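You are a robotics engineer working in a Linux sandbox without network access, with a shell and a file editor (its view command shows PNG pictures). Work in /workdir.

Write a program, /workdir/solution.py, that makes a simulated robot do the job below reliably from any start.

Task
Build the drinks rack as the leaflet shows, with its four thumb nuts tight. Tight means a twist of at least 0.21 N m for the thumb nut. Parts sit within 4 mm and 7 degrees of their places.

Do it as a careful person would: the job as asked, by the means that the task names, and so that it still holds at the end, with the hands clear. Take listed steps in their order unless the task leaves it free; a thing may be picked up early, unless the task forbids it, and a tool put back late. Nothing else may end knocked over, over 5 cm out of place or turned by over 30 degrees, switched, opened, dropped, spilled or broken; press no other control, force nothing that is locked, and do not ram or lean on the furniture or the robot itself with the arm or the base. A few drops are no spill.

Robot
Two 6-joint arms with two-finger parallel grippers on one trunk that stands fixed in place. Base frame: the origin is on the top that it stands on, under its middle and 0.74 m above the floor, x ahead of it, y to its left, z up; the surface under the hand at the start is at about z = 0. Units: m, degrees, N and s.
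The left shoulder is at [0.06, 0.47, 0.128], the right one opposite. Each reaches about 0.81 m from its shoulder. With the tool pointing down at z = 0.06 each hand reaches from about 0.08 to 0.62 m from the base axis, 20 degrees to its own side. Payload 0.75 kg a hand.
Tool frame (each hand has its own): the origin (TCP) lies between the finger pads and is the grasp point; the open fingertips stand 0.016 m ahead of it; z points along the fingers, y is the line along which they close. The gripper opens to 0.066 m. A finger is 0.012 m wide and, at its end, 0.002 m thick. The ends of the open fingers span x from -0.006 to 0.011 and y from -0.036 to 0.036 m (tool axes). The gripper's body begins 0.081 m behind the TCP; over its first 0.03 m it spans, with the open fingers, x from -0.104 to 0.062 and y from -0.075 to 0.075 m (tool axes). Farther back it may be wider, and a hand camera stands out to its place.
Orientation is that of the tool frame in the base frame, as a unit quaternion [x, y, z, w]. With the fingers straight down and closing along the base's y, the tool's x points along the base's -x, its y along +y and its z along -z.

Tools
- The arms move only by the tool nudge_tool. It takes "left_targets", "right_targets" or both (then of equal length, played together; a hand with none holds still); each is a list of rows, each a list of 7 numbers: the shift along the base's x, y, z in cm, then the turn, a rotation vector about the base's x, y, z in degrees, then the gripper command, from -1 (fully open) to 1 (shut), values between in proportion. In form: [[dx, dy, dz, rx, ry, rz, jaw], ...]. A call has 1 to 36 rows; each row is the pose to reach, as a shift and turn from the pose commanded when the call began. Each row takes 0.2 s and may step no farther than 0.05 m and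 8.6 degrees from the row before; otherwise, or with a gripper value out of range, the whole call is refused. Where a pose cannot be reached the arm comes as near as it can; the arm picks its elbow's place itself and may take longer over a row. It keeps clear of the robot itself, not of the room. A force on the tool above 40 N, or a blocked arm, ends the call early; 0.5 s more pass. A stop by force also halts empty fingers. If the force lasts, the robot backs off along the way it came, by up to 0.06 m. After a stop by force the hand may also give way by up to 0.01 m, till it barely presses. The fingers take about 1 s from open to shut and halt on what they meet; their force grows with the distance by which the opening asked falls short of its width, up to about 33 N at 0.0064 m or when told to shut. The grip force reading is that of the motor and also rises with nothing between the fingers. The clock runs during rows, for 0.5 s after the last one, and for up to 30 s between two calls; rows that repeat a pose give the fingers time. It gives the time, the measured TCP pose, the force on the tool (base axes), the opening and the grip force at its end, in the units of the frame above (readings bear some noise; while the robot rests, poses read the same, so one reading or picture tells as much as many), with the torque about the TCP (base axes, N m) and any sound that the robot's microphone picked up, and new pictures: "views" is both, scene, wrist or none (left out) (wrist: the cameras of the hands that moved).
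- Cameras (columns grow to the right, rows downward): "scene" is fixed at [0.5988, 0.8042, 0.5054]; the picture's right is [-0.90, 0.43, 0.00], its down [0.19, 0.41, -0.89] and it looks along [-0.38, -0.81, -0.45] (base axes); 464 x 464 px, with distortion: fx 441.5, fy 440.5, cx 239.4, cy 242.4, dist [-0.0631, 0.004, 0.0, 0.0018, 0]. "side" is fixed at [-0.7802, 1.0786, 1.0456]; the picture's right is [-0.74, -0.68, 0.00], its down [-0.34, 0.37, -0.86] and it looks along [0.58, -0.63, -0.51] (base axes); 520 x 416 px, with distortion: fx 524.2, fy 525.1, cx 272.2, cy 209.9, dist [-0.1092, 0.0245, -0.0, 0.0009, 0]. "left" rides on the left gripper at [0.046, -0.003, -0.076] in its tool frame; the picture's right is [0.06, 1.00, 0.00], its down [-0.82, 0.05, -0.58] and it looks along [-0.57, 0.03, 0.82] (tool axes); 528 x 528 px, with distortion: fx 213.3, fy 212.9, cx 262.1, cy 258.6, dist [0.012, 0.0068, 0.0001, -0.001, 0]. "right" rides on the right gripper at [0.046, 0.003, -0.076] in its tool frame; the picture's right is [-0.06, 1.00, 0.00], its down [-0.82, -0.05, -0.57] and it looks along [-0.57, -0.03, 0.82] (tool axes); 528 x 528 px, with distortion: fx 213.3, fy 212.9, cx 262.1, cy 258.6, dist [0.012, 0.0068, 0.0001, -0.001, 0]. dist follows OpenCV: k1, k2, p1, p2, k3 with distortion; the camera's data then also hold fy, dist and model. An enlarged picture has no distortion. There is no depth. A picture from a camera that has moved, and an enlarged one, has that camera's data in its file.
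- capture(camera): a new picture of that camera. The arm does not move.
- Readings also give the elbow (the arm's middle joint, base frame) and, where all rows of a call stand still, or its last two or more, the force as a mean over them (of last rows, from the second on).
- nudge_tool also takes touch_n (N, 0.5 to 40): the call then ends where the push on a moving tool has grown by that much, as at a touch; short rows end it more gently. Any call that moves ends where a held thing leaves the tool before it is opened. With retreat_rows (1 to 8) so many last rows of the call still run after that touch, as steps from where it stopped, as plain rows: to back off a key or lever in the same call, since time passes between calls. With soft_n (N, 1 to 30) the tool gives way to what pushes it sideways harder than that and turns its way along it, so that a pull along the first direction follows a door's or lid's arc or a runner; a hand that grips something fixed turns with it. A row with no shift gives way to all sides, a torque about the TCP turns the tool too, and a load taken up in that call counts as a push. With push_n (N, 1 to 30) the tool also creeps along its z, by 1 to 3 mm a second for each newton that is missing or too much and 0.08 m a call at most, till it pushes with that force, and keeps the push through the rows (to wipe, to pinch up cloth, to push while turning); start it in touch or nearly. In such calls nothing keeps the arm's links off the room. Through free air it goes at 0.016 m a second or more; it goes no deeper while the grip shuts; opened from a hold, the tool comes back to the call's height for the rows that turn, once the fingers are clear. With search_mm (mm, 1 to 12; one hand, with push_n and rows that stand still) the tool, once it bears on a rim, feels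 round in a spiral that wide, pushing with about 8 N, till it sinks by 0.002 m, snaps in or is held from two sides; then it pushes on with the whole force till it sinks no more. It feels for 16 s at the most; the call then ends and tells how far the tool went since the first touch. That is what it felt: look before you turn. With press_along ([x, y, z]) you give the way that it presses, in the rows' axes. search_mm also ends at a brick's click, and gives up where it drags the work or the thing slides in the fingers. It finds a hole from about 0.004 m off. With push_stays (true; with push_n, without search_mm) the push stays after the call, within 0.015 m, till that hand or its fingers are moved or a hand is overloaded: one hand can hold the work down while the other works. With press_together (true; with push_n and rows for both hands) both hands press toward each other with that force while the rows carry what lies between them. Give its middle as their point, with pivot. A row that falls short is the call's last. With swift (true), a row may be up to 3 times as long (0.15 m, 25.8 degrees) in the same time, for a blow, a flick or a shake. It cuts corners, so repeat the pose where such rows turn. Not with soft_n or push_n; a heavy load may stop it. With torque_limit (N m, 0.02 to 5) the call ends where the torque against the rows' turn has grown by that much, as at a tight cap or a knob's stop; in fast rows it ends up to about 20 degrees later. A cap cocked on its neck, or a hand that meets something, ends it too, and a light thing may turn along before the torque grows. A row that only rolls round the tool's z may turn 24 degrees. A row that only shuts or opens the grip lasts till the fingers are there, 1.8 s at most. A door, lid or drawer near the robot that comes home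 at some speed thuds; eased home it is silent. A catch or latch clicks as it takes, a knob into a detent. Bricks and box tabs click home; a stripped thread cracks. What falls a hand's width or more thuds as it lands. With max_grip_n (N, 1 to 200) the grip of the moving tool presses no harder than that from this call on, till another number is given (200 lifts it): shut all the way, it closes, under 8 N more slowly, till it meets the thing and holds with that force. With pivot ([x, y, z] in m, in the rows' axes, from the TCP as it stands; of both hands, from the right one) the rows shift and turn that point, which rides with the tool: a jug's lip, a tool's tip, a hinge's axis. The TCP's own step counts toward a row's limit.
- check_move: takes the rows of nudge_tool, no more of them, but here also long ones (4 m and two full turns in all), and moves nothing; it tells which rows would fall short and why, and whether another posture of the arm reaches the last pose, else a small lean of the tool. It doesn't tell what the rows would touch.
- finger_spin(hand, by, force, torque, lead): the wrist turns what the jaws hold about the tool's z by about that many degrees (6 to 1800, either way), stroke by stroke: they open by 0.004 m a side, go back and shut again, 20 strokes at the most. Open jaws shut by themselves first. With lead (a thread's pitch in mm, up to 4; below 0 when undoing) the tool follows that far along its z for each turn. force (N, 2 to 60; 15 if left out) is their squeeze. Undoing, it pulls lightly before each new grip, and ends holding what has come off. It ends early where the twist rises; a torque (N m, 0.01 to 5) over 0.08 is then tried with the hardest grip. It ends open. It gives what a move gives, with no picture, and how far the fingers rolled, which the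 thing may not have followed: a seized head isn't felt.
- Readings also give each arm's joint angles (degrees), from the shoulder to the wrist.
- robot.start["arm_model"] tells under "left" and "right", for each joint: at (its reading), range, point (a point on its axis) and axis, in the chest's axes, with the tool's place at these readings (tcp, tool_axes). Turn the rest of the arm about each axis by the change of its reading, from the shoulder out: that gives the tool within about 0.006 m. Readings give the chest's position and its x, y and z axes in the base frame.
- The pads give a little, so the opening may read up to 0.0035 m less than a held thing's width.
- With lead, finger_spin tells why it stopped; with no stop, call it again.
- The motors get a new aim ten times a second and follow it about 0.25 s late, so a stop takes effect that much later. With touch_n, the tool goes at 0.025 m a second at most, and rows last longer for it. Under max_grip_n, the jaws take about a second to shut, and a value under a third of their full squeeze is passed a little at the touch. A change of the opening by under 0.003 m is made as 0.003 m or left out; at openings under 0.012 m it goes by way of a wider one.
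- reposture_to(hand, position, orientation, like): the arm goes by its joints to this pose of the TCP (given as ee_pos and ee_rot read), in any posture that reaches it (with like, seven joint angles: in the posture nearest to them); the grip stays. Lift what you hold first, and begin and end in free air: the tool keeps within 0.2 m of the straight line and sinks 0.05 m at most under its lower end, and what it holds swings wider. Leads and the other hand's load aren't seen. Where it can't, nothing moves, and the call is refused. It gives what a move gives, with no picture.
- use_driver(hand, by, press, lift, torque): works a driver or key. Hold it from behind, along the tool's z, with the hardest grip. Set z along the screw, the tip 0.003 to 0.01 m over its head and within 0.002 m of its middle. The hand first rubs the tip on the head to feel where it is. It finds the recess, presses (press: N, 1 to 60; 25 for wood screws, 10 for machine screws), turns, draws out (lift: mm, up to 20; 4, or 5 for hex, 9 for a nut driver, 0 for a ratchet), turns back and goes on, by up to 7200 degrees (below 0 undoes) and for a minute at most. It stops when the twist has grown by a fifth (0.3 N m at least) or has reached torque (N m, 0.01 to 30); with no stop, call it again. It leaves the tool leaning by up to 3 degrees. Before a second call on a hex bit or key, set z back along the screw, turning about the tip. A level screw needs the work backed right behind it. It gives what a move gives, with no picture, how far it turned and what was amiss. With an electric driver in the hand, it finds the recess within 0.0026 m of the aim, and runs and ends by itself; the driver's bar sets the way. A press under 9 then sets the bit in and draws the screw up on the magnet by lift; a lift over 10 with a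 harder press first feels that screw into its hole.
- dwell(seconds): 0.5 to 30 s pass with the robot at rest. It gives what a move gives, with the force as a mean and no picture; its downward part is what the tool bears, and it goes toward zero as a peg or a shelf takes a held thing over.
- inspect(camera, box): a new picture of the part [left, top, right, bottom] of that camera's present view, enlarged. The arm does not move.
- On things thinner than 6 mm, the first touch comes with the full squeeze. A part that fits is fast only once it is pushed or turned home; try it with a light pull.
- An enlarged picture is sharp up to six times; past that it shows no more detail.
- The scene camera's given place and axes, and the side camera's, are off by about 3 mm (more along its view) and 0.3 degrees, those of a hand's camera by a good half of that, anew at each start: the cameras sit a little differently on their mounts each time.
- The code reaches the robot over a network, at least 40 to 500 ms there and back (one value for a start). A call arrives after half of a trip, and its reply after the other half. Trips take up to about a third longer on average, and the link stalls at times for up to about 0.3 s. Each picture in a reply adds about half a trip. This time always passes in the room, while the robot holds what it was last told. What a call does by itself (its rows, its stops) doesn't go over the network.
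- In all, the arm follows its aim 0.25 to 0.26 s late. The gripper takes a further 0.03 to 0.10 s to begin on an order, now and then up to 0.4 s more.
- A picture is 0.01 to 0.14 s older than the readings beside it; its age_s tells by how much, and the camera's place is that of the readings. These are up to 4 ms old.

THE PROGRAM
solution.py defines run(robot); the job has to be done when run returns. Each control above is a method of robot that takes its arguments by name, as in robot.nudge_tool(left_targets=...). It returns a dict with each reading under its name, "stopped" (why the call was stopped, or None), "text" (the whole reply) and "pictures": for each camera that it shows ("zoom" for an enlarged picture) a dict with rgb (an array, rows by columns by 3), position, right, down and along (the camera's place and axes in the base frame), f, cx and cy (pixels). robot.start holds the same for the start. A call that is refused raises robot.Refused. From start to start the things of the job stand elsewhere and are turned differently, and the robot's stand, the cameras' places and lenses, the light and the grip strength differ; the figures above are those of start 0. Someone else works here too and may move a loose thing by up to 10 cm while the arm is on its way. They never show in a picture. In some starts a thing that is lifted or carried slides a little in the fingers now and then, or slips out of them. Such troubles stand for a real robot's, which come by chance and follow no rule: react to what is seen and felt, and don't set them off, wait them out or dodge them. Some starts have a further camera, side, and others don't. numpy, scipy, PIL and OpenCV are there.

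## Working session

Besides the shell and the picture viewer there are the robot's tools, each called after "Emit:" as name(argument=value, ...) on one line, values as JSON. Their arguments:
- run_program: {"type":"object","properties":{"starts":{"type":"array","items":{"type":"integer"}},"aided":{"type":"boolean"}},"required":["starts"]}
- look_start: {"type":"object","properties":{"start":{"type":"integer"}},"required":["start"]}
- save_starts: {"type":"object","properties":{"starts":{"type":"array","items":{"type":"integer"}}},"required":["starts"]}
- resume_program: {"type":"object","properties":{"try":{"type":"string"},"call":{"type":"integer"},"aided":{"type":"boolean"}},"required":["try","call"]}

Start 0 reads:
time_s: 0.0
left_ee_pos: [0.2875, 0.0101, 0.2124]
left_ee_rot: [0.004, 1.0, 0.01, -0.006]
left_ft_force: [0.4, -0.5, 0.0]
left_ft_torque: [-0.01, 0.0, 0.03]
left_gripper_width: 0.066
left_finger_force: 0.0
left_joint angles: [63.7, 37.2, 0.0, 37.0, 0.1, 107.1, 63.2]
left_elbow: [0.1609, 0.2649, 0.3311]
right_ee_pos: [0.3155, -0.2748, 0.3355]
right_ee_rot: [-0.002, 1.0, -0.005, -0.006]
right_ft_force: [0.6, 0.8, -0.3]
right_ft_torque: [0.0, 0.04, 0.0]
right_gripper_width: 0.066
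right_finger_force: 0.1
right_joint angles: [37.4, -3.1, 0.0, 72.8, 0.0, 111.3, 37.1]
right_elbow: [0.0949, -0.4439, 0.431]
chest position: [0.0, -0.0, 0.1279]
chest axes: [[1.0, 0.0004, 0.0], [-0.0004, 1.0, 0.0], [0.0, 0.0, 1.0]]
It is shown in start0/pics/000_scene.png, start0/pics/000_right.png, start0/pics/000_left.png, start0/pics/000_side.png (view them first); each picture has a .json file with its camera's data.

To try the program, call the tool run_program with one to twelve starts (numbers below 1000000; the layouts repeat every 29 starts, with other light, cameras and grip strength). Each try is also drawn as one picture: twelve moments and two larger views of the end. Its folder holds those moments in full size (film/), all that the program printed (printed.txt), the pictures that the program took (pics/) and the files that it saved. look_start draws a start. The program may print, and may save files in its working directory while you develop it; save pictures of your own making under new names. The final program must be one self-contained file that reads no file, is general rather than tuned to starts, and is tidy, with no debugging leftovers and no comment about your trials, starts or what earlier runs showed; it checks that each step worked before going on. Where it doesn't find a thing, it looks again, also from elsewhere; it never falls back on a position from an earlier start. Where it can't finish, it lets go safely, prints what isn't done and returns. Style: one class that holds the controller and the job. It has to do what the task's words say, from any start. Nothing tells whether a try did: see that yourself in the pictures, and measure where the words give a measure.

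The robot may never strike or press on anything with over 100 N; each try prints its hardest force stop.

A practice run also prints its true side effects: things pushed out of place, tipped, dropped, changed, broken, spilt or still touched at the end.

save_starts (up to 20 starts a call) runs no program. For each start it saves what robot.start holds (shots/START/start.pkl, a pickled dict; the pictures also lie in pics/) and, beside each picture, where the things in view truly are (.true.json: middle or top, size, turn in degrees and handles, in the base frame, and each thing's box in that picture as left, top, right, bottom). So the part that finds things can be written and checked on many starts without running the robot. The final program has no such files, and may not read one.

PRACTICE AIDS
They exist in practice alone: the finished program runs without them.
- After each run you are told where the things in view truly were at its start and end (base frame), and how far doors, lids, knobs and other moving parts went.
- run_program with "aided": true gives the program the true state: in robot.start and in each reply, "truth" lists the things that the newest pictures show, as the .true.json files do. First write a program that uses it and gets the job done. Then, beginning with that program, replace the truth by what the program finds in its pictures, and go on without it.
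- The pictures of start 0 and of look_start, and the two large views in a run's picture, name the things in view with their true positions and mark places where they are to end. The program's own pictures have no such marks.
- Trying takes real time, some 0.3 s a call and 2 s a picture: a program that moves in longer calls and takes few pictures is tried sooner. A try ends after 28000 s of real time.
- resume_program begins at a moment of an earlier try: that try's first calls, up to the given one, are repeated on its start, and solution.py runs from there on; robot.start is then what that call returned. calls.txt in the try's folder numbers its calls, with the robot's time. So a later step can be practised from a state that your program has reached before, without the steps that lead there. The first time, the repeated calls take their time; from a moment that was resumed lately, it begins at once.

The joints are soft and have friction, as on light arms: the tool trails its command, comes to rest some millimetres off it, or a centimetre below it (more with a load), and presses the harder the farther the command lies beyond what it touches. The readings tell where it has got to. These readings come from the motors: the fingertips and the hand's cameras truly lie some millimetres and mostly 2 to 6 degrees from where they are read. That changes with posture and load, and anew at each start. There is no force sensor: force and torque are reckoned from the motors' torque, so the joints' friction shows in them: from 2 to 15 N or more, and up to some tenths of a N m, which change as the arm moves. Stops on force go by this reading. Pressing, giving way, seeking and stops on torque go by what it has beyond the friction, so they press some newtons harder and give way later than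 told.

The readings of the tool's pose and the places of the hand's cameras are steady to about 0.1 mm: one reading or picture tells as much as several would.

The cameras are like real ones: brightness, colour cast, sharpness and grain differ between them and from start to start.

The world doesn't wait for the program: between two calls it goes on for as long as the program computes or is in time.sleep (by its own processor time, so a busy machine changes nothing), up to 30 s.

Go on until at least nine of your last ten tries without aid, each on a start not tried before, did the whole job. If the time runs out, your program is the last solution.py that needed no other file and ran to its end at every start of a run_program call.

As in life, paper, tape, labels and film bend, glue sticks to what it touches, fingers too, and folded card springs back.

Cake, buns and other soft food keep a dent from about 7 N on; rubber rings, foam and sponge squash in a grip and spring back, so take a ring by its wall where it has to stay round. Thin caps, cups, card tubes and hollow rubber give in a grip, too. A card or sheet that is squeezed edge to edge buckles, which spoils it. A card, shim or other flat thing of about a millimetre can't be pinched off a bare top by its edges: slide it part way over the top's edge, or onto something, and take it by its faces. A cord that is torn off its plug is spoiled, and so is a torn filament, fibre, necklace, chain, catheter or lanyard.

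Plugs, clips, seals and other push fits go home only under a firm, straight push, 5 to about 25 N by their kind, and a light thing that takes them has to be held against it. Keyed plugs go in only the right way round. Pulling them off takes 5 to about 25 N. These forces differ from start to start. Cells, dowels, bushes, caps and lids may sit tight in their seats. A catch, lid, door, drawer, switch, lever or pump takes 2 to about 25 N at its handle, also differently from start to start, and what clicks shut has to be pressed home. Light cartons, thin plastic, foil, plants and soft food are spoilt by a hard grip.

```bash
cd /workdir; ls -laR . | head -60; nproc; free -g; python3 -V; pip list 2>/dev/null | head -60
```

```text
.:
total 16
drwxr-xr-x  4 agent agent 4096 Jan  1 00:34 .
drwxr-xr-x 22 root  root  4096 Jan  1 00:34 ..
drwxr-xr-x  2 agent agent 4096 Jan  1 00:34 pics
drwxr-xr-x  3 agent agent 4096 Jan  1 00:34 start0

./pics:
total 8
drwxr-xr-x 2 agent agent 4096 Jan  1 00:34 .
drwxr-xr-x 4 agent agent 4096 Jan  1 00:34 ..

./start0:
total 12
drwxr-xr-x 3 agent agent 4096 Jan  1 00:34 .
drwxr-xr-x 4 agent agent 4096 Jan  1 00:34 ..
drwxr-xr-x 2 agent agent 4096 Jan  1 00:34 pics

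./start0/pics:
total 1304
drwxr-xr-x 2 agent agent   4096 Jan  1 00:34 .
drwxr-xr-x 3 agent agent   4096 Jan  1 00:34 ..
-rw-r--r-- 1 agent agent    271 Jan  1  1970 000_left.json
-rw-r--r-- 1 agent agent 333158 Jan  1  1970 000_left.png
-rw-r--r-- 1 agent agent    277 Jan  1  1970 000_right.json
-rw-r--r-- 1 agent agent 325965 Jan  1  1970 000_right.png
-rw-r--r-- 1 agent agent    272 Jan  1  1970 000_scene.json
-rw-r--r-- 1 agent agent 346696 Jan  1  1970 000_scene.png
-rw-r--r-- 1 agent agent    273 Jan  1  1970 000_side.json
-rw-r--r-- 1 agent agent 297984 Jan  1  1970 000_side.png
2
               total        used        free      shared  buff/cache   available
Mem:               3           0           3           0           0           3
Swap:              0           0           0
Python 3.13.15
```

View /workdir/start0/pics/000_scene.png

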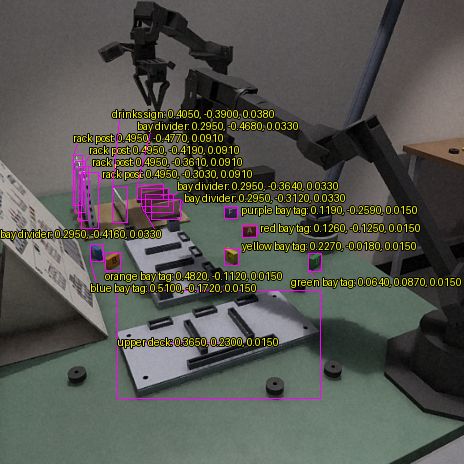

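View /workdir/start0/pics/000_right.png

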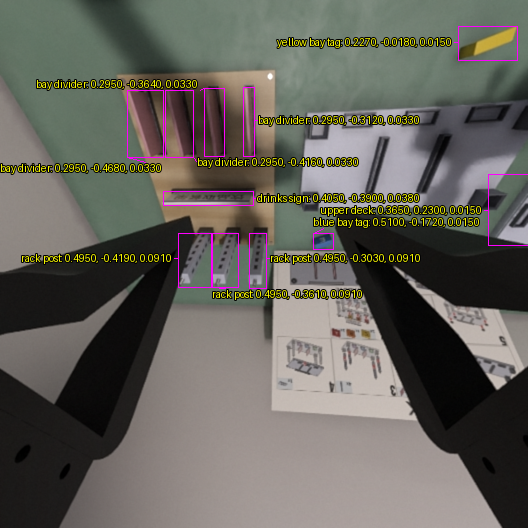

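View /workdir/start0/pics/000_left.png

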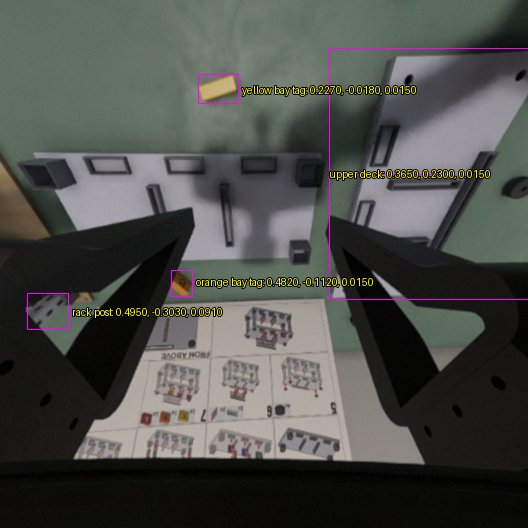

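View /workdir/start0/pics/000_side.png

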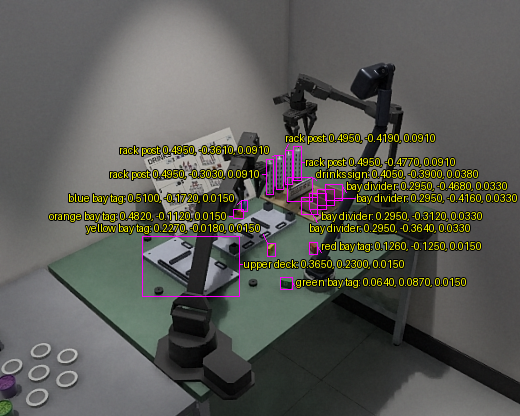

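Emit:
save_starts(starts=[0,1,2,3,4,5,6,7,8,9,10,11,12,13,14,15,16,17,18,19])

```text
shots/0: start.pkl, pics/000_scene.true.json, pics/000_right.true.json, pics/000_left.true.json, pics/000_side.true.json
shots/1: start.pkl, pics/000_scene.true.json, pics/000_right.true.json, pics/000_left.true.json, pics/000_side.true.json
shots/2: start.pkl, pics/000_scene.true.json, pics/000_right.true.json, pics/000_left.true.json, pics/000_side.true.json
shots/3: start.pkl, pics/000_scene.true.json, pics/000_right.true.json, pics/000_left.true.json, pics/000_side.true.json
shots/4: start.pkl, pics/000_scene.true.json, pics/000_right.true.json, pics/000_left.true.json, pics/000_side.true.json
shots/5: start.pkl, pics/000_scene.true.json, pics/000_right.true.json, pics/000_left.true.json, pics/000_side.true.json
shots/6: start.pkl, pics/000_scene.true.json, pics/000_right.true.json, pics/000_left.true.json, pics/000_side.true.json
shots/7: start.pkl, pics/000_scene.true.json, pics/000_right.true.json, pics/000_left.true.json, pics/000_side.true.json
shots/8: start.pkl, pics/000_scene.true.json, pics/000_right.true.json, pics/000_left.true.json, pics/000_side.true.json
shots/9: start.pkl, pics/000_scene.true.json, pics/000_right.true.json, pics/000_left.true.json, pics/000_side.true.json
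shots/10: start.pkl, pics/000_scene.true.json, pics/000_right.true.json, pics/000_left.true.json, pics/000_side.true.json
shots/11: start.pkl, pics/000_scene.true.json, pics/000_right.true.json, pics/000_left.true.json, pics/000_side.true.json
shots/12: start.pkl, pics/000_scene.true.json, pics/000_right.true.json, pics/000_left.true.json, pics/000_side.true.json
shots/13: start.pkl, pics/000_scene.true.json, pics/000_right.true.json, pics/000_left.true.json, pics/000_side.true.json
shots/14: start.pkl, pics/000_scene.true.json, pics/000_right.true.json, pics/000_left.true.json, pics/000_side.true.json
shots/15: start.pkl, pics/000_scene.true.json, pics/000_right.true.json, pics/000_left.true.json, pics/000_side.true.json
shots/16: start.pkl, pics/000_scene.true.json, pics/000_right.true.json, pics/000_left.true.json, pics/000_side.true.json
shots/17: start.pkl, pics/000_scene.true.json, pics/000_right.true.json, pics/000_left.true.json, pics/000_side.true.json
shots/18: start.pkl, pics/000_scene.true.json, pics/000_right.true.json, pics/000_left.true.json, pics/000_side.true.json
shots/19: start.pkl, pics/000_scene.true.json, pics/000_right.true.json, pics/000_left.true.json, pics/000_side.true.json
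```

```bash
cd /workdir; python3 -c "import mujoco; print(mujoco.__version__)"; ls shots/0 shots/0/pics; for c in scene right left side; do echo $c; cat shots/0/pics/000_$c.true.json; echo; done; python3 -c "
import pickle
s=pickle.load(open('shots/0/start.pkl','rb'))
for k,v in s.items():
    if k=='pictures':
        for c,p in v.items(): print(c,{a:(b if a!='rgb' else b.shape) for a,b in p.items()})
    else: print(k,v)
"
```

```text
3.10.0
shots/0:
pics
start.pkl

shots/0/pics:
000_left.json
000_left.png
000_left.true.json
000_right.json
000_right.png
000_right.true.json
000_scene.json
000_scene.png
000_scene.true.json
000_side.json
000_side.png
000_side.true.json
scene
{"time_s": 0.0, "things": [{"name": "upper deck", "centre": [0.365, 0.23, 0.015], "size": [0.324, 0.15, 0.03], "yaw": 0.0, "tilt": 0, "foot_top_z": [0.0, 0.03], "box": [117, 290, 320, 398]}, {"name": "rack post", "centre": [0.495, -0.303, 0.091], "size": [0.02, 0.02, 0.166], "yaw": -90.0, "tilt": 0, "foot_top_z": [0.008, 0.174], "box": [81, 172, 98, 228]}, {"name": "bay divider", "centre": [0.295, -0.312, 0.033], "size": [0.005, 0.08, 0.05], "yaw": -90.0, "tilt": 0, "foot_top_z": [0.008, 0.058], "box": [151, 199, 180, 219]}, {"name": "rack post", "centre": [0.495, -0.361, 0.091], "size": [0.02, 0.02, 0.166], "yaw": -90.0, "tilt": 0, "foot_top_z": [0.008, 0.174], "box": [78, 166, 88, 220]}, {"name": "bay divider", "centre": [0.295, -0.364, 0.033], "size": [0.005, 0.08, 0.05], "yaw": -90.0, "tilt": 0, "foot_top_z": [0.008, 0.058], "box": [145, 194, 173, 212]}, {"name": "rack post", "centre": [0.495, -0.419, 0.091], "size": [0.02, 0.02, 0.166], "yaw": -90.0, "tilt": 0, "foot_top_z": [0.008, 0.174], "box": [75, 161, 85, 212]}, {"name": "bay divider", "centre": [0.295, -0.416, 0.033], "size": [0.005, 0.08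, 0.05], "yaw": -90.0, "tilt": 0, "foot_top_z": [0.008, 0.058], "box": [141, 188, 168, 206]}, {"name": "rack post", "centre": [0.495, -0.477, 0.091], "size": [0.02, 0.02, 0.166], "yaw": -90.0, "tilt": 0, "foot_top_z": [0.008, 0.174], "box": [73, 155, 82, 205]}, {"name": "bay divider", "centre": [0.295, -0.468, 0.033], "size": [0.005, 0.08, 0.05], "yaw": -90.0, "tilt": 0, "foot_top_z": [0.008, 0.058], "box": [137, 184, 163, 199]}, {"name": "red bay tag", "centre": [0.126, -0.125, 0.015], "size": [0.036, 0.012, 0.03], "yaw": 159.0, "tilt": 0, "foot_top_z": [0.0, 0.03], "box": [242, 225, 256, 237]}, {"name": "orange bay tag", "centre": [0.482, -0.112, 0.015], "size": [0.036, 0.012, 0.03], "yaw": -145.0, "tilt": 0, "foot_top_z": [0.0, 0.03], "box": [105, 252, 120, 270]}, {"name": "yellow bay tag", "centre": [0.227, -0.018, 0.015], "size": [0.036, 0.012, 0.03], "yaw": 105.0, "tilt": 0, "foot_top_z": [0.0, 0.03], "box": [224, 248, 238, 265]}, {"name": "green bay tag", "centre": [0.064, 0.087, 0.015], "size": [0.036, 0.012, 0.03], "yaw": 23.0, "tilt": 0, "foot_top_z": [0.0, 0.03], "box": [308, 253, 321, 271]}, {"name": "blue bay tag", "centre": [0.51, -0.172, 0.015], "size": [0.036, 0.012, 0.03], "yaw": -69.0, "tilt": 0, "foot_top_z": [0.0, 0.03], "box": [90, 244, 103, 261]}, {"name": "purple bay tag", "centre": [0.119, -0.259, 0.015], "size": [0.036, 0.012, 0.03], "yaw": 146.0, "tilt": 0, "foot_top_z": [0.0, 0.03], "box": [224, 206, 237, 218]}, {"name": "drinks sign", "centre": [0.405, -0.39, 0.038], "size": [0.15, 0.005, 0.06], "yaw": -90.0, "tilt": 0, "foot_top_z": [0.008, 0.068], "box": [112, 187, 127, 222]}]}
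right
{"time_s": 0.0, "things": [{"name": "upper deck", "centre": [0.365, 0.23, 0.015], "size": [0.324, 0.15, 0.03], "yaw": 0.0, "tilt": 0, "foot_top_z": [0.0, 0.03], "box": [488, 174, 533, 245]}, {"name": "rack post", "centre": [0.495, -0.303, 0.091], "size": [0.02, 0.02, 0.166], "yaw": -90.0, "tilt": 0, "foot_top_z": [0.008, 0.174], "box": [249, 233, 266, 288]}, {"name": "bay divider", "centre": [0.295, -0.312, 0.033], "size": [0.005, 0.08, 0.05], "yaw": -90.0, "tilt": 0, "foot_top_z": [0.008, 0.058], "box": [243, 87, 254, 156]}, {"name": "rack post", "centre": [0.495, -0.361, 0.091], "size": [0.02, 0.02, 0.166], "yaw": -90.0, "tilt": 0, "foot_top_z": [0.008, 0.174], "box": [212, 233, 238, 287]}, {"name": "bay divider", "centre": [0.295, -0.364, 0.033], "size": [0.005, 0.08, 0.05], "yaw": -90.0, "tilt": 0, "foot_top_z": [0.008, 0.058], "box": [204, 88, 224, 156]}, {"name": "rack post", "centre": [0.495, -0.419, 0.091], "size": [0.02, 0.02, 0.166], "yaw": -90.0, "tilt": 0, "foot_top_z": [0.008, 0.174], "box": [178, 233, 211, 287]}, {"name": "bay divider", "centre": [0.295, -0.416, 0.033], "size": [0.005, 0.08, 0.05], "yaw": -90.0, "tilt": 0, "foot_top_z": [0.008, 0.058], "box": [165, 90, 193, 157]}, {"name": "rack post", "centre": [0.495, -0.477, 0.091], "size": [0.02, 0.02, 0.166], "yaw": -90.0, "tilt": 0, "foot_top_z": [0.008, 0.174]}, {"name": "bay divider", "centre": [0.295, -0.468, 0.033], "size": [0.005, 0.08, 0.05], "yaw": -90.0, "tilt": 0, "foot_top_z": [0.008, 0.058], "box": [127, 90, 163, 157]}, {"name": "red bay tag", "centre": [0.126, -0.125, 0.015], "size": [0.036, 0.012, 0.03], "yaw": 159.0, "tilt": 0, "foot_top_z": [0.0, 0.03]}, {"name": "orange bay tag", "centre": [0.482, -0.112, 0.015], "size": [0.036, 0.012, 0.03], "yaw": -145.0, "tilt": 0, "foot_top_z":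 [0.0, 0.03]}, {"name": "yellow bay tag", "centre": [0.227, -0.018, 0.015], "size": [0.036, 0.012, 0.03], "yaw": 105.0, "tilt": 0, "foot_top_z": [0.0, 0.03], "box": [458, 26, 517, 60]}, {"name": "green bay tag", "centre": [0.064, 0.087, 0.015], "size": [0.036, 0.012, 0.03], "yaw": 23.0, "tilt": 0, "foot_top_z": [0.0, 0.03]}, {"name": "blue bay tag", "centre": [0.51, -0.172, 0.015], "size": [0.036, 0.012, 0.03], "yaw": -69.0, "tilt": 0, "foot_top_z": [0.0, 0.03], "box": [313, 233, 333, 249]}, {"name": "purple bay tag", "centre": [0.119, -0.259, 0.015], "size": [0.036, 0.012, 0.03], "yaw": 146.0, "tilt": 0, "foot_top_z": [0.0, 0.03]}, {"name": "drinks sign", "centre": [0.405, -0.39, 0.038], "size": [0.15, 0.005, 0.06], "yaw": -90.0, "tilt": 0, "foot_top_z": [0.008, 0.068], "box": [163, 191, 253, 205]}]}
left
{"time_s": 0.0, "things": [{"name": "upper deck", "centre": [0.365, 0.23, 0.015], "size": [0.324, 0.15, 0.03], "yaw": 0.0, "tilt": 0, "foot_top_z": [0.0, 0.03], "box": [329, 48, 540, 299]}, {"name": "rack post", "centre": [0.495, -0.303, 0.091], "size": [0.02, 0.02, 0.166], "yaw": -90.0, "tilt": 0, "foot_top_z": [0.008, 0.174], "box": [27, 293, 68, 329]}, {"name": "bay divider", "centre": [0.295, -0.312, 0.033], "size": [0.005, 0.08, 0.05], "yaw": -90.0, "tilt": 0, "foot_top_z": [0.008, 0.058]}, {"name": "rack post", "centre": [0.495, -0.361, 0.091], "size": [0.02, 0.02, 0.166], "yaw": -90.0, "tilt": 0, "foot_top_z": [0.008, 0.174]}, {"name": "bay divider", "centre": [0.295, -0.364, 0.033], "size": [0.005, 0.08, 0.05], "yaw": -90.0, "tilt": 0, "foot_top_z": [0.008, 0.058]}, {"name": "rack post", "centre": [0.495, -0.419, 0.091], "size": [0.02, 0.02, 0.166], "yaw": -90.0, "tilt": 0, "foot_top_z": [0.008, 0.174]}, {"name": "bay divider", "centre": [0.295, -0.416, 0.033],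 "size": [0.005, 0.08, 0.05], "yaw": -90.0, "tilt": 0, "foot_top_z": [0.008, 0.058]}, {"name": "rack post", "centre": [0.495, -0.477, 0.091], "size": [0.02, 0.02, 0.166], "yaw": -90.0, "tilt": 0, "foot_top_z": [0.008, 0.174]}, {"name": "bay divider", "centre": [0.295, -0.468, 0.033], "size": [0.005, 0.08, 0.05], "yaw": -90.0, "tilt": 0, "foot_top_z": [0.008, 0.058]}, {"name": "red bay tag", "centre": [0.126, -0.125, 0.015], "size": [0.036, 0.012, 0.03], "yaw": 159.0, "tilt": 0, "foot_top_z": [0.0, 0.03]}, {"name": "orange bay tag", "centre": [0.482, -0.112, 0.015], "size": [0.036, 0.012, 0.03], "yaw": -145.0, "tilt": 0, "foot_top_z": [0.0, 0.03], "box": [171, 270, 192, 296]}, {"name": "yellow bay tag", "centre": [0.227, -0.018, 0.015], "size": [0.036, 0.012, 0.03], "yaw": 105.0, "tilt": 0, "foot_top_z": [0.0, 0.03], "box": [198, 74, 238, 103]}, {"name": "green bay tag", "centre": [0.064, 0.087, 0.015], "size": [0.036, 0.012, 0.03], "yaw": 23.0, "tilt": 0, "foot_top_z": [0.0, 0.03]}, {"name": "blue bay tag", "centre": [0.51, -0.172, 0.015], "size": [0.036, 0.012, 0.03], "yaw": -69.0, "tilt": 0, "foot_top_z": [0.0, 0.03]}, {"name": "purple bay tag", "centre": [0.119, -0.259, 0.015], "size": [0.036, 0.012, 0.03], "yaw": 146.0, "tilt": 0, "foot_top_z": [0.0, 0.03]}, {"name": "drinks sign", "centre": [0.405, -0.39, 0.038], "size": [0.15, 0.005, 0.06], "yaw": -90.0, "tilt": 0, "foot_top_z": [0.008, 0.068]}]}
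side
{"time_s": 0.0, "things": [{"name": "upper deck", "centre": [0.365, 0.23, 0.015], "size": [0.324, 0.15, 0.03], "yaw": 0.0, "tilt": 0, "foot_top_z": [0.0, 0.03], "box": [142, 236, 239, 296]}, {"name": "rack post", "centre": [0.495, -0.303, 0.091], "size": [0.02, 0.02, 0.166], "yaw": -90.0, "tilt": 0, "foot_top_z": [0.008, 0.174], "box": [266, 159, 273, 194]}, {"name": "bay divider", "centre": [0.295, -0.312, 0.033], "size": [0.005, 0.08, 0.05], "yaw": -90.0, "tilt": 0, "foot_top_z": [0.008, 0.058], "box": [301, 197, 317, 214]}, {"name": "rack post", "centre": [0.495, -0.361, 0.091], "size": [0.02, 0.02, 0.166], "yaw": -90.0, "tilt": 0, "foot_top_z": [0.008, 0.174], "box": [276, 155, 283, 189]}, {"name": "bay divider", "centre": [0.295, -0.364, 0.033], "size": [0.005, 0.08, 0.05], "yaw": -90.0, "tilt": 0, "foot_top_z": [0.008, 0.058], "box": [309, 193, 326, 209]}, {"name": "rack post", "centre": [0.495, -0.419, 0.091], "size": [0.02, 0.02, 0.166], "yaw": -90.0, "tilt": 0, "foot_top_z": [0.008, 0.174], "box": [285, 150, 292, 184]}, {"name": "bay divider", "centre": [0.295, -0.416, 0.033], "size": [0.005, 0.08, 0.05], "yaw": -90.0, "tilt": 0, "foot_top_z": [0.008, 0.058], "box": [317, 189, 334, 205]}, {"name": "rack post", "centre": [0.495, -0.477, 0.091], "size": [0.02, 0.02, 0.166], "yaw": -90.0, "tilt": 0, "foot_top_z": [0.008, 0.174], "box": [293, 146, 301, 180]}, {"name": "bay divider", "centre": [0.295, -0.468, 0.033], "size": [0.005, 0.08, 0.05], "yaw": -90.0, "tilt": 0, "foot_top_z": [0.008, 0.058], "box": [325, 184, 342, 200]}, {"name": "red bay tag", "centre": [0.126, -0.125, 0.015], "size": [0.036, 0.012, 0.03], "yaw": 159.0, "tilt": 0, "foot_top_z": [0.0, 0.03], "box": [309, 242, 317, 254]}, {"name": "orange bay tag", "centre": [0.482, -0.112, 0.015], "size":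 [0.036, 0.012, 0.03], "yaw": -145.0, "tilt": 0, "foot_top_z": [0.0, 0.03], "box": [233, 209, 243, 218]}, {"name": "yellow bay tag", "centre": [0.227, -0.018, 0.015], "size": [0.036, 0.012, 0.03], "yaw": 105.0, "tilt": 0, "foot_top_z": [0.0, 0.03], "box": [267, 243, 275, 256]}, {"name": "green bay tag", "centre": [0.064, 0.087, 0.015], "size": [0.036, 0.012, 0.03], "yaw": 23.0, "tilt": 0, "foot_top_z": [0.0, 0.03], "box": [280, 277, 292, 289]}, {"name": "blue bay tag", "centre": [0.51, -0.172, 0.015], "size": [0.036, 0.012, 0.03], "yaw": -69.0, "tilt": 0, "foot_top_z": [0.0, 0.03], "box": [241, 200, 247, 211]}, {"name": "purple bay tag", "centre": [0.119, -0.259, 0.015], "size": [0.036, 0.012, 0.03], "yaw": 146.0, "tilt": 0, "foot_top_z": [0.0, 0.03]}, {"name": "drinks sign", "centre": [0.405, -0.39, 0.038], "size": [0.15, 0.005, 0.06], "yaw": -90.0, "tilt": 0, "foot_top_z": [0.008, 0.068], "box": [287, 177, 312, 201]}]}
stopped None
text time_s: 0.0
left_ee_pos: [0.2875, 0.0101, 0.2124]
left_ee_rot: [0.004, 1.0, 0.01, -0.006]
left_ft_force: [0.4, -0.5, 0.0]
left_ft_torque: [-0.01, 0.0, 0.03]
left_gripper_width: 0.066
left_finger_force: 0.0
left_joint angles: [63.7, 37.2, 0.0, 37.0, 0.1, 107.1, 63.2]
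left_elbow: [0.1609, 0.2649, 0.3311]
right_ee_pos: [0.3155, -0.2748, 0.3355]
right_ee_rot: [-0.002, 1.0, -0.005, -0.006]
right_ft_force: [0.6, 0.8, -0.3]
right_ft_torque: [0.0, 0.04, 0.0]
right_gripper_width: 0.066
right_finger_force: 0.1
right_joint angles: [37.4, -3.1, 0.0, 72.8, 0.0, 111.3, 37.1]
right_elbow: [0.0949, -0.4439, 0.431]
chest position: [0.0, -0.0, 0.1279]
chest axes: [[1.0, 0.0004, 0.0], [-0.0004, 1.0, 0.0], [0.0, 0.0, 1.0]]
time_s 0.0
left_ee_pos [0.2875, 0.0101, 0.2124]
left_ee_rot [0.004, 1.0, 0.01, -0.006]
left_ft_force [0.4, -0.5, 0.0]
left_ft_torque [-0.01, 0.0, 0.03]
left_gripper_width 0.066
left_finger_force 0.0
left_joint angles [63.7, 37.2, 0.0, 37.0, 0.1, 107.1, 63.2]
left_elbow [0.1609, 0.2649, 0.3311]
right_ee_pos [0.3155, -0.2748, 0.3355]
right_ee_rot [-0.002, 1.0, -0.005, -0.006]
right_ft_force [0.6, 0.8, -0.3]
right_ft_torque [0.0, 0.04, 0.0]
right_gripper_width 0.066
right_finger_force 0.1
right_joint angles [37.4, -3.1, 0.0, 72.8, 0.0, 111.3, 37.1]
right_elbow [0.0949, -0.4439, 0.431]
chest position [0.0, -0.0, 0.1279]
chest axes [[1.0, 0.0004, 0.0], [-0.0004, 1.0, 0.0], [0.0, 0.0, 1.0]]
scene {'position': array([0.5988, 0.8042, 0.5054]), 'right': array([-0.9036,  0.4283,  0.    ]), 'down': array([ 0.1931,  0.4073, -0.8926]), 'along': array([-0.3823, -0.8066, -0.4508]), 'f': 441.5, 'cx': 239.4, 'cy': 242.4, 'fy': 440.5, 'dist': array([-0.0631,  0.004 ,  0.    ,  0.0018,  0.    ]), 'model': 'radial', 'age_s': 0.096, 'rgb': (464, 464, 3)}
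right {'position': array([ 0.2696, -0.2716,  0.4113]), 'right': array([ 0.0539,  0.9985, -0.0111]), 'down': array([ 0.8245, -0.0382,  0.5646]), 'along': array([ 0.5633, -0.0395, -0.8253]), 'f': 213.3, 'cx': 262.1, 'cy': 258.6, 'fy': 212.9, 'dist': array([ 0.012 ,  0.0068,  0.0001, -0.001 ,  0.    ]), 'model': 'radial', 'age_s': 0.029, 'rgb': (528, 528, 3)}
left {'position': array([0.242 , 0.0069, 0.2891]), 'right': array([-0.0542,  0.9983,  0.0204]), 'down': array([0.8235, 0.0332, 0.5663]), 'along': array([ 0.5647,  0.0476, -0.824 ]), 'f': 213.3, 'cx': 262.1, 'cy': 258.6, 'fy': 212.9, 'dist': array([ 0.012 ,  0.0068,  0.0001, -0.001 ,  0.    ]), 'model': 'radial', 'age_s': 0.02, 'rgb': (528, 528, 3)}
side {'position': array([-0.7802,  1.0786,  1.0456]), 'right': array([-0.7351, -0.678 ,  0.    ]), 'down': array([-0.344 ,  0.373 , -0.8617]), 'along': array([ 0.5842, -0.6334, -0.5075]), 'f': 524.2, 'cx': 272.2, 'cy': 209.9, 'fy': 525.1, 'dist': array([-0.1092,  0.0245, -0.    ,  0.0009,  0.    ]), 'model': 'radial', 'age_s': 0.088, 'rgb': (416, 520, 3)}
arm_model {'left': {'at': [63.66, 37.23, 0.0, 37.04, 0.12, 107.06, 63.22], 'range': [[-175.0, 175.0], [-104.0, 70.0], [0.0, 0.0], [2.0, 178.0], [-175.0, 175.0], [-105.0, 126.0], [-175.0, 175.0]], 'point': [[0.06, 0.47, -0.048], [0.06, 0.47, 0.0], [0.06, 0.47, 0.0], [0.1616, 0.2648, 0.2029], [0.247, 0.0923, 0.2571], [0.2897, 0.0061, 0.2842], [0.2884, 0.0081, 0.1795]], 'axis': [[0.0, 0.0, -1.0], [0.8962, 0.4437, 0.0], [0.0, 0.0, 0.0], [0.8962, 0.4437, 0.0], [-0.4271, 0.8626, -0.2711], [0.8964, 0.4432, -0.002], [0.012, -0.0199, 0.9997]], 'slides': [False, False, False, False, False, False, False], 'tcp': [0.2874, 0.01, 0.0845], 'tool_axes': [[-0.9999, 0.0073, 0.0114], [0.0075, 0.9998, 0.0198], [-0.0112, 0.0199, -0.9997]]}, 'right':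 {'at': [37.37, -3.09, 0.0, 72.75, 0.01, 111.32, 37.1], 'range': [[-175.0, 175.0], [-104.0, 70.0], [0.0, 0.0], [2.0, 178.0], [-175.0, 175.0], [-105.0, 126.0], [-175.0, 175.0]], 'point': [[0.06, -0.47, -0.048], [0.06, -0.47, 0.0], [0.06, -0.47, 0.0], [0.0944, -0.4437, 0.3028], [0.2434, -0.3299, 0.3723], [0.318, -0.273, 0.4071], [0.3165, -0.2741, 0.3023]], 'axis': [[0.0, 0.0, 1.0], [-0.6069, 0.7948, 0.0], [0.0, 0.0, 0.0], [-0.6069, 0.7948, 0.0], [0.7452, 0.5691, 0.3475], [-0.607, 0.7947, 0.0001], [-0.0137, -0.0103, -0.9999]], 'slides': [False, False, False, False, False, False, False], 'tcp': [0.3153, -0.2751, 0.2074], 'tool_axes': [[-0.9999, -0.0038, 0.0129], [-0.0039, 0.9999, -0.0103], [-0.0129, -0.0103, -0.9999]]}}
```

Emit:
save_starts(starts=[20,21,22,23,24,25,26,27,28])

```text
shots/20: start.pkl, pics/000_scene.true.json, pics/000_right.true.json, pics/000_left.true.json, pics/000_side.true.json
shots/21: start.pkl, pics/000_scene.true.json, pics/000_right.true.json, pics/000_left.true.json, pics/000_side.true.json
shots/22: start.pkl, pics/000_scene.true.json, pics/000_right.true.json, pics/000_left.true.json, pics/000_side.true.json
shots/23: start.pkl, pics/000_scene.true.json, pics/000_right.true.json, pics/000_left.true.json, pics/000_side.true.json
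shots/24: start.pkl, pics/000_scene.true.json, pics/000_right.true.json, pics/000_left.true.json, pics/000_side.true.json
shots/25: start.pkl, pics/000_scene.true.json, pics/000_right.true.json, pics/000_left.true.json, pics/000_side.true.json
shots/26: start.pkl, pics/000_scene.true.json, pics/000_right.true.json, pics/000_left.true.json, pics/000_side.true.json
shots/27: start.pkl, pics/000_scene.true.json, pics/000_right.true.json, pics/000_left.true.json, pics/000_side.true.json
shots/28: start.pkl, pics/000_scene.true.json, pics/000_right.true.json, pics/000_left.true.json, pics/000_side.true.json
```

```bash
cd /workdir; mkdir -p dev tmp; cat > dev/montage.py <<'E'
import pickle,numpy as np,cv2,sys
from PIL import Image
def load(i): return pickle.load(open(f'shots/{i}/start.pkl','rb'))
for cam in ['scene','left','right','side']:
  for blk in range(0,29,12):
    ims=[]
    for i in range(blk,min(29,blk+12)):
        s=load(i)
        if cam in s:
            im=s[cam]['rgb'] if 'rgb' in s[cam] else None
        elif 'pictures' in s and cam in s['pictures']: im=s['pictures'][cam]['rgb']
        else: im=np.zeros((464,464,3),np.uint8)
        im=cv2.resize(np.ascontiguousarray(im),(464,464)); cv2.putText(im,str(i),(5,25),0,0.8,(255,255,0),2); ims.append(im)
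    while len(ims)<12: ims.append(np.zeros_like(ims[0]))
    Image.fromarray(np.vstack([np.hstack(ims[r*4:r*4+4]) for r in range(3)])).save(f'tmp/m_{cam}_{blk}.png')
E
python3 dev/montage.py; python3 -c "
import pickle
s=pickle.load(open('shots/0/start.pkl','rb')); print(list(s.keys()))"
```

```text
['stopped', 'text', 'time_s', 'left_ee_pos', 'left_ee_rot', 'left_ft_force', 'left_ft_torque', 'left_gripper_width', 'left_finger_force', 'left_joint angles', 'left_elbow', 'right_ee_pos', 'right_ee_rot', 'right_ft_force', 'right_ft_torque', 'right_gripper_width', 'right_finger_force', 'right_joint angles', 'right_elbow', 'chest position', 'chest axes', 'pictures', 'arm_model']
```

View /workdir/tmp/m_scene_0.png

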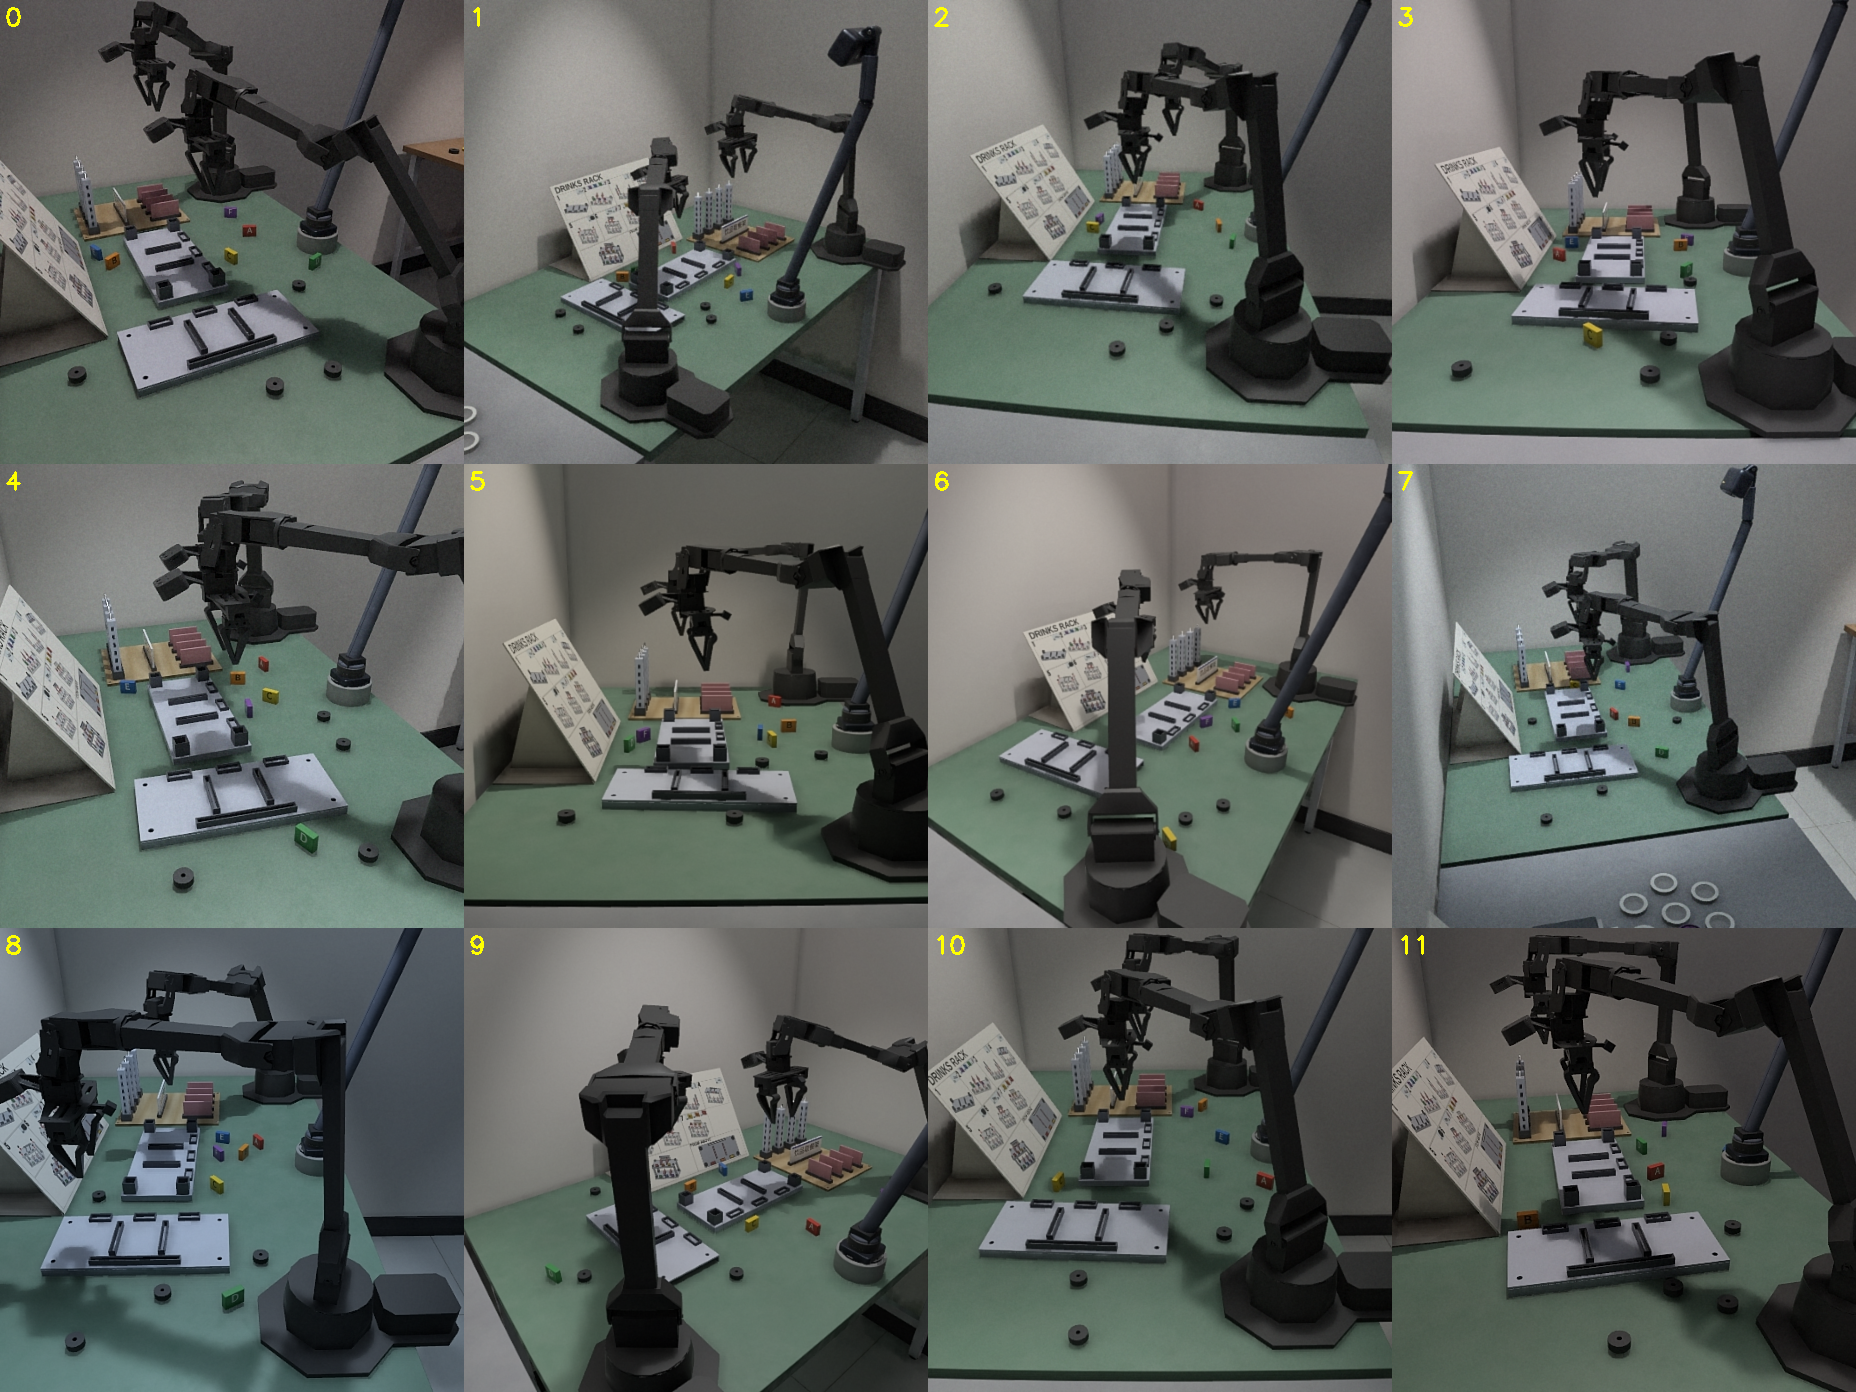

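```bash
cd /workdir; cat > dev/tab.py <<'E'
import json,glob,pickle
for i in range(29):
    th={}
    for f in glob.glob(f'shots/{i}/pics/*.true.json'):
        for t in json.load(open(f))['things']:
            th[(t['name'],tuple(t['centre']))]=t
    s=pickle.load(open(f'shots/{i}/start.pkl','rb'))
    out=[];seen=set()
    for (n,c),t in sorted(th.items()):
        if n in seen and n in('rack post','bay divider'): continue
        seen.add(n)
        out.append(f"{n.split()[0][:4] if 'tag' in n else n.split()[1][:4]}({c[0]*1000:.0f},{c[1]*1000:.0f},{t['yaw']:.0f})")
    print(i,' '.join(out), 'side' in s['pictures'], s['chest position'], s['left_ee_pos'], s['right_ee_pos'])
E
python3 dev/tab.py; cat shots/*/pics/*.true.json | grep -o '"name": "[a-z ]*"' | sort | uniq -c
```

```text
0 divi(295,-468,-90) blue(510,-172,-69) sign(405,-390,-90) gree(64,87,23) oran(482,-112,-145) purp(119,-259,146) post(495,-477,-90) red(126,-125,159) deck(365,230,0) yell(227,-18,105) True [0.0, -0.0, 0.1279] [0.2875, 0.0101, 0.2124] [0.3155, -0.2748, 0.3355]
1 divi(295,-418,-90) blue(126,2,57) sign(405,-340,-90) gree(471,75,52) oran(476,129,36) purp(239,-120,140) post(495,-427,-90) red(499,-127,140) deck(354,259,-2) yell(213,-37,-84) True [-0.0001, -0.0003, 0.128] [0.3461, 0.0648, 0.2129] [0.2965, -0.1923, 0.2984]
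2 divi(295,-418,-90) blue(324,-467,-15) sign(405,-340,-90) gree(88,69,-104) oran(121,-29,97) purp(477,-47,-103) post(495,-427,-90) red(181,-188,141) deck(372,294,-2) yell(482,14,-10) True [-0.0001, 0.0001, 0.1281] [0.3268, 0.1333, 0.2136] [0.2651, -0.114, 0.2732]
3 divi(245,-468,-90) blue(431,-173,-177) sign(355,-390,-90) gree(141,44,-127) oran(137,-150,-175) purp(114,-203,-31) post(445,-477,-90) red(447,-65,143) deck(304,227,-4) yell(322,353,-46) True [-0.0001, 0.0001, 0.128] [0.3352, 0.108, 0.2137] [0.3649, -0.2017, 0.2142]
4 divi(295,-418,-90) blue(479,-178,-22) sign(405,-340,-90) gree(289,400,-67) oran(220,-144,162) purp(243,6,82) post(495,-427,-90) red(133,-203,-81) deck(353,272,-4) yell(179,-31,132) True [0.0001, 0.0, 0.128] [0.3257, 0.1368, 0.2143] [0.2731, -0.0887, 0.2138]
5 divi(295,-418,-90) blue(203,-66,-97) sign(405,-340,-90) gree(495,18,72) oran(129,-119,-174) purp(471,-49,-130) post(495,-427,-90) red(130,-367,141) deck(343,265,-3) yell(182,-12,-79) True [0.0001, -0.0001, 0.128] [0.3378, 0.1009, 0.2126] [0.3945, -0.4702, 0.2067]
6 divi(245,-468,-90) blue(182,-232,-138) sign(355,-390,-90) gree(124,-106,133) oran(23,-262,-31) purp(201,-80,58) post(445,-477,-90) red(174,41,-33) deck(394,258,5) yell(55,353,-31) True [0.0001, -0.0002, 0.128] [0.3479, 0.0575, 0.2125] [0.395, -0.4714, 0.2055]
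7 divi(295,-418,-90) blue(178,-176,-40) sign(405,-340,-90) gree(160,287,147) oran(193,94,-21) purp(119,-327,87) post(495,-427,-90) red(242,32,108) deck(409,297,-1) yell(327,-206,152) True [0.0, 0.0002, 0.1279] [0.3195, 0.1492, 0.2139] [0.3119, -0.1642, 0.2525]
8 divi(295,-418,-90) blue(223,-124,162) sign(405,-340,-90) gree(201,434,31) oran(171,-43,-118) purp(233,-38,121) post(495,-427,-90) red(132,-97,118) deck(370,292,1) yell(234,104,-52) True [-0.0001, -0.0001, 0.1281] [0.4345, 0.3359, 0.2144] [0.3456, -0.0619, 0.2123]
9 divi(295,-418,-90) blue(505,-76,164) sign(405,-340,-90) gree(371,500,-166) oran(482,64,-86) purp(113,-293,117) post(495,-427,-90) red(143,-34,-9) deck(365,280,0) yell(244,66,-88) True [-0.0001, 0.0001, 0.1279] [0.3182, 0.2719, 0.2877] [0.2825, -0.0505, 0.2523]
10 divi(295,-418,-90) blue(112,-62,-41) sign(405,-340,-90) gree(160,94,83) oran(147,-269,58) purp(194,-223,161) post(495,-427,-90) red(42,147,-38) deck(407,307,-3) yell(477,149,-104) True [-0.0, -0.0, 0.1279] [0.334, 0.1122, 0.2134] [0.3136, -0.1626, 0.2522]
11 divi(245,-468,-90) blue(7,-90,58) sign(355,-390,-90) gree(182,-169,104) oran(444,123,0) purp(102,-269,-107) post(445,-477,-90) red(184,-26,22) deck(314,234,1) yell(190,78,81) True [0.0001, -0.0001, 0.1279] [0.3423, 0.0854, 0.2126] [0.3832, -0.3491, 0.2449]
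12 divi(295,-418,-90) blue(157,-255,-98) sign(405,-340,-90) gree(191,67,-177) oran(83,-266,-31) purp(199,108,75) post(495,-427,-90) red(134,-170,-29) deck(405,312,10) yell(192,-117,-161) True [0.0002, -0.0002, 0.128] [0.3356, 0.1089, 0.2378] [0.3313, -0.1188, 0.2137]
13 divi(295,-418,-90) blue(493,-176,-45) sign(405,-340,-90) gree(240,55,12) oran(154,4,2) purp(189,-111,37) post(495,-427,-90) red(146,105,108) deck(365,280,0) yell(191,-319,177) True [0.0001, 0.0001, 0.1279] [0.3137, 0.1638, 0.2796] [0.3132, -0.1619, 0.2143]
14 divi(295,-418,-90) blue(161,-163,-7) sign(405,-340,-90) gree(233,64,-121) oran(494,-138,-176) purp(230,-171,28) post(495,-427,-90) red(502,-68,110) deck(360,289,-1) yell(239,-111,-100) True [0.0, 0.0, 0.1278] [0.2752, 0.0893, 0.2723] [0.3525, -0.2237, 0.2143]
15 divi(245,-468,-90) blue(195,70,59) sign(355,-390,-90) gree(189,-86,-104) oran(84,-312,161) purp(435,-239,-102) post(445,-477,-90) red(108,27,-92) deck(321,238,0) yell(127,-78,-87) True [0.0, 0.0001, 0.1283] [0.3503, 0.0349, 0.2117] [0.386, -0.3062, 0.2147]
16 divi(295,-468,-90) blue(142,-91,-96) sign(405,-390,-90) gree(254,401,76) oran(132,155,176) purp(170,-348,49) post(495,-477,-90) red(476,65,-175) deck(369,243,2) yell(476,-90,-25) True [0.0001, 0.0, 0.1279] [0.3714, 0.1904, 0.2137] [0.3276, -0.1299, 0.255]
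17 divi(295,-418,-90) blue(229,8,82) sign(405,-340,-90) gree(240,-74,-163) oran(123,-1,-8) purp(157,64,-75) post(495,-427,-90) red(217,-377,-36) deck(394,322,-5) yell(87,59,157) True [0.0001, -0.0001, 0.128] [0.3393, 0.0947, 0.2128] [0.3407, -0.3002, 0.2419]
18 divi(295,-468,-90) blue(198,-462,124) sign(405,-390,-90) gree(495,-139,148) oran(214,-201,-105) purp(147,-234,-58) post(495,-477,-90) red(169,-160,32) deck(353,228,0) yell(477,38,0) True [-0.0002, -0.0001, 0.1281] [0.3442, 0.0769, 0.245] [0.3871, -0.3297, 0.2152]
19 divi(295,-418,-90) blue(203,-179,-153) sign(405,-340,-90) gree(498,62,112) oran(175,17,-151) purp(249,-130,-128) post(495,-427,-90) red(285,-203,-120) deck(358,274,-179) yell(158,97,154) True [0.0001, 0.0001, 0.1279] [0.3483, 0.0547, 0.2124] [0.3499, -0.227, 0.2152]
20 divi(295,-418,-90) blue(192,11,-88) sign(405,-340,-90) gree(173,127,-46) oran(42,-109,91) purp(472,-136,-68) post(495,-427,-90) red(233,-119,117) deck(361,284,0) yell(154,-228,34) True [0.0, 0.0, 0.1278] [0.344, 0.076, 0.2127] [0.2964, -0.1938, 0.2719]
21 divi(295,-468,-90) blue(93,-284,-28) sign(405,-390,-90) gree(117,104,47) oran(75,-148,147) purp(451,-257,42) post(495,-477,-90) red(218,-373,120) deck(365,230,0) yell(215,121,-29) True [-0.0002, -0.0001, 0.1281] [0.343, 0.0809, 0.2128] [0.3237, -0.1379, 0.2143]
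22 divi(245,-418,-90) blue(16,-323,-60) sign(355,-340,-90) gree(115,-128,-132) oran(85,4,178) purp(180,41,110) post(445,-427,-90) red(431,94,108) deck(363,297,3) yell(86,160,126) True [0.0001, 0.0001, 0.128] [0.2865, 0.0181, 0.2122] [0.3118, -0.3509, 0.2407]
23 divi(295,-418,-90) blue(147,-121,78) sign(405,-340,-90) gree(246,20,45) oran(128,35,39) purp(482,-34,141) post(495,-427,-90) red(197,-63,71) deck(441,311,0) yell(234,386,0) True [0.0001, -0.0, 0.1279] [0.3325, 0.1168, 0.2132] [0.3815, -0.2288, 0.2145]
24 divi(245,-468,-90) blue(450,-8,135) sign(355,-390,-90) gree(310,367,-39) oran(311,212,-106) purp(126,-44,-172) post(445,-477,-90) red(425,-125,-126) deck(89,261,173) yell(136,-168,150) True [0.0002, 0.0, 0.1281] [0.3337, 0.1141, 0.2364] [0.33, -0.1221, 0.2132]
25 divi(295,-468,-90) blue(218,-512,-158) sign(405,-390,-90) gree(152,206,-80) oran(207,-34,124) purp(227,-187,-37) post(495,-477,-90) red(203,-111,-134) deck(415,252,-5) yell(486,30,1) True [0.0001, -0.0, 0.128] [0.3328, 0.1158, 0.2131] [0.3032, -0.1818, 0.2921]
26 divi(245,-468,-90) blue(430,-113,-125) sign(355,-390,-90) gree(217,358,75) oran(159,15,33) purp(180,-113,-42) post(445,-477,-90) red(335,131,2) deck(320,241,-2) yell(102,59,-12) True [0.0001, -0.0, 0.1279] [0.3113, 0.1672, 0.2375] [0.3385, -0.0936, 0.2133]
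27 divi(295,-418,-90) blue(492,-124,-17) sign(405,-340,-90) gree(190,312,23) oran(217,32,-107) purp(190,-83,-22) post(495,-427,-90) red(195,96,-23) deck(388,294,0) yell(216,-251,20) True [-0.0001, 0.0, 0.1282] [0.3028, 0.1837, 0.2742] [0.3224, -0.1445, 0.2641]
28 divi(245,-468,-90) blue(196,-187,46) sign(355,-390,-90) gree(128,122,171) oran(80,-328,-11) purp(208,-61,112) post(445,-477,-90) red(155,4,70) deck(278,233,-177) yell(137,-55,121) True [0.0001, 0.0001, 0.1281] [0.3442, 0.0781, 0.2414] [0.4046, -0.3511, 0.2422]
    464 "name": "bay divider"
    116 "name": "blue bay tag"
    116 "name": "drinks sign"
    116 "name": "green bay tag"
    116 "name": "orange bay tag"
    116 "name": "purple bay tag"
    464 "name": "rack post"
    116 "name": "red bay tag"
    116 "name": "upper deck"
    116 "name": "yellow bay tag"
```

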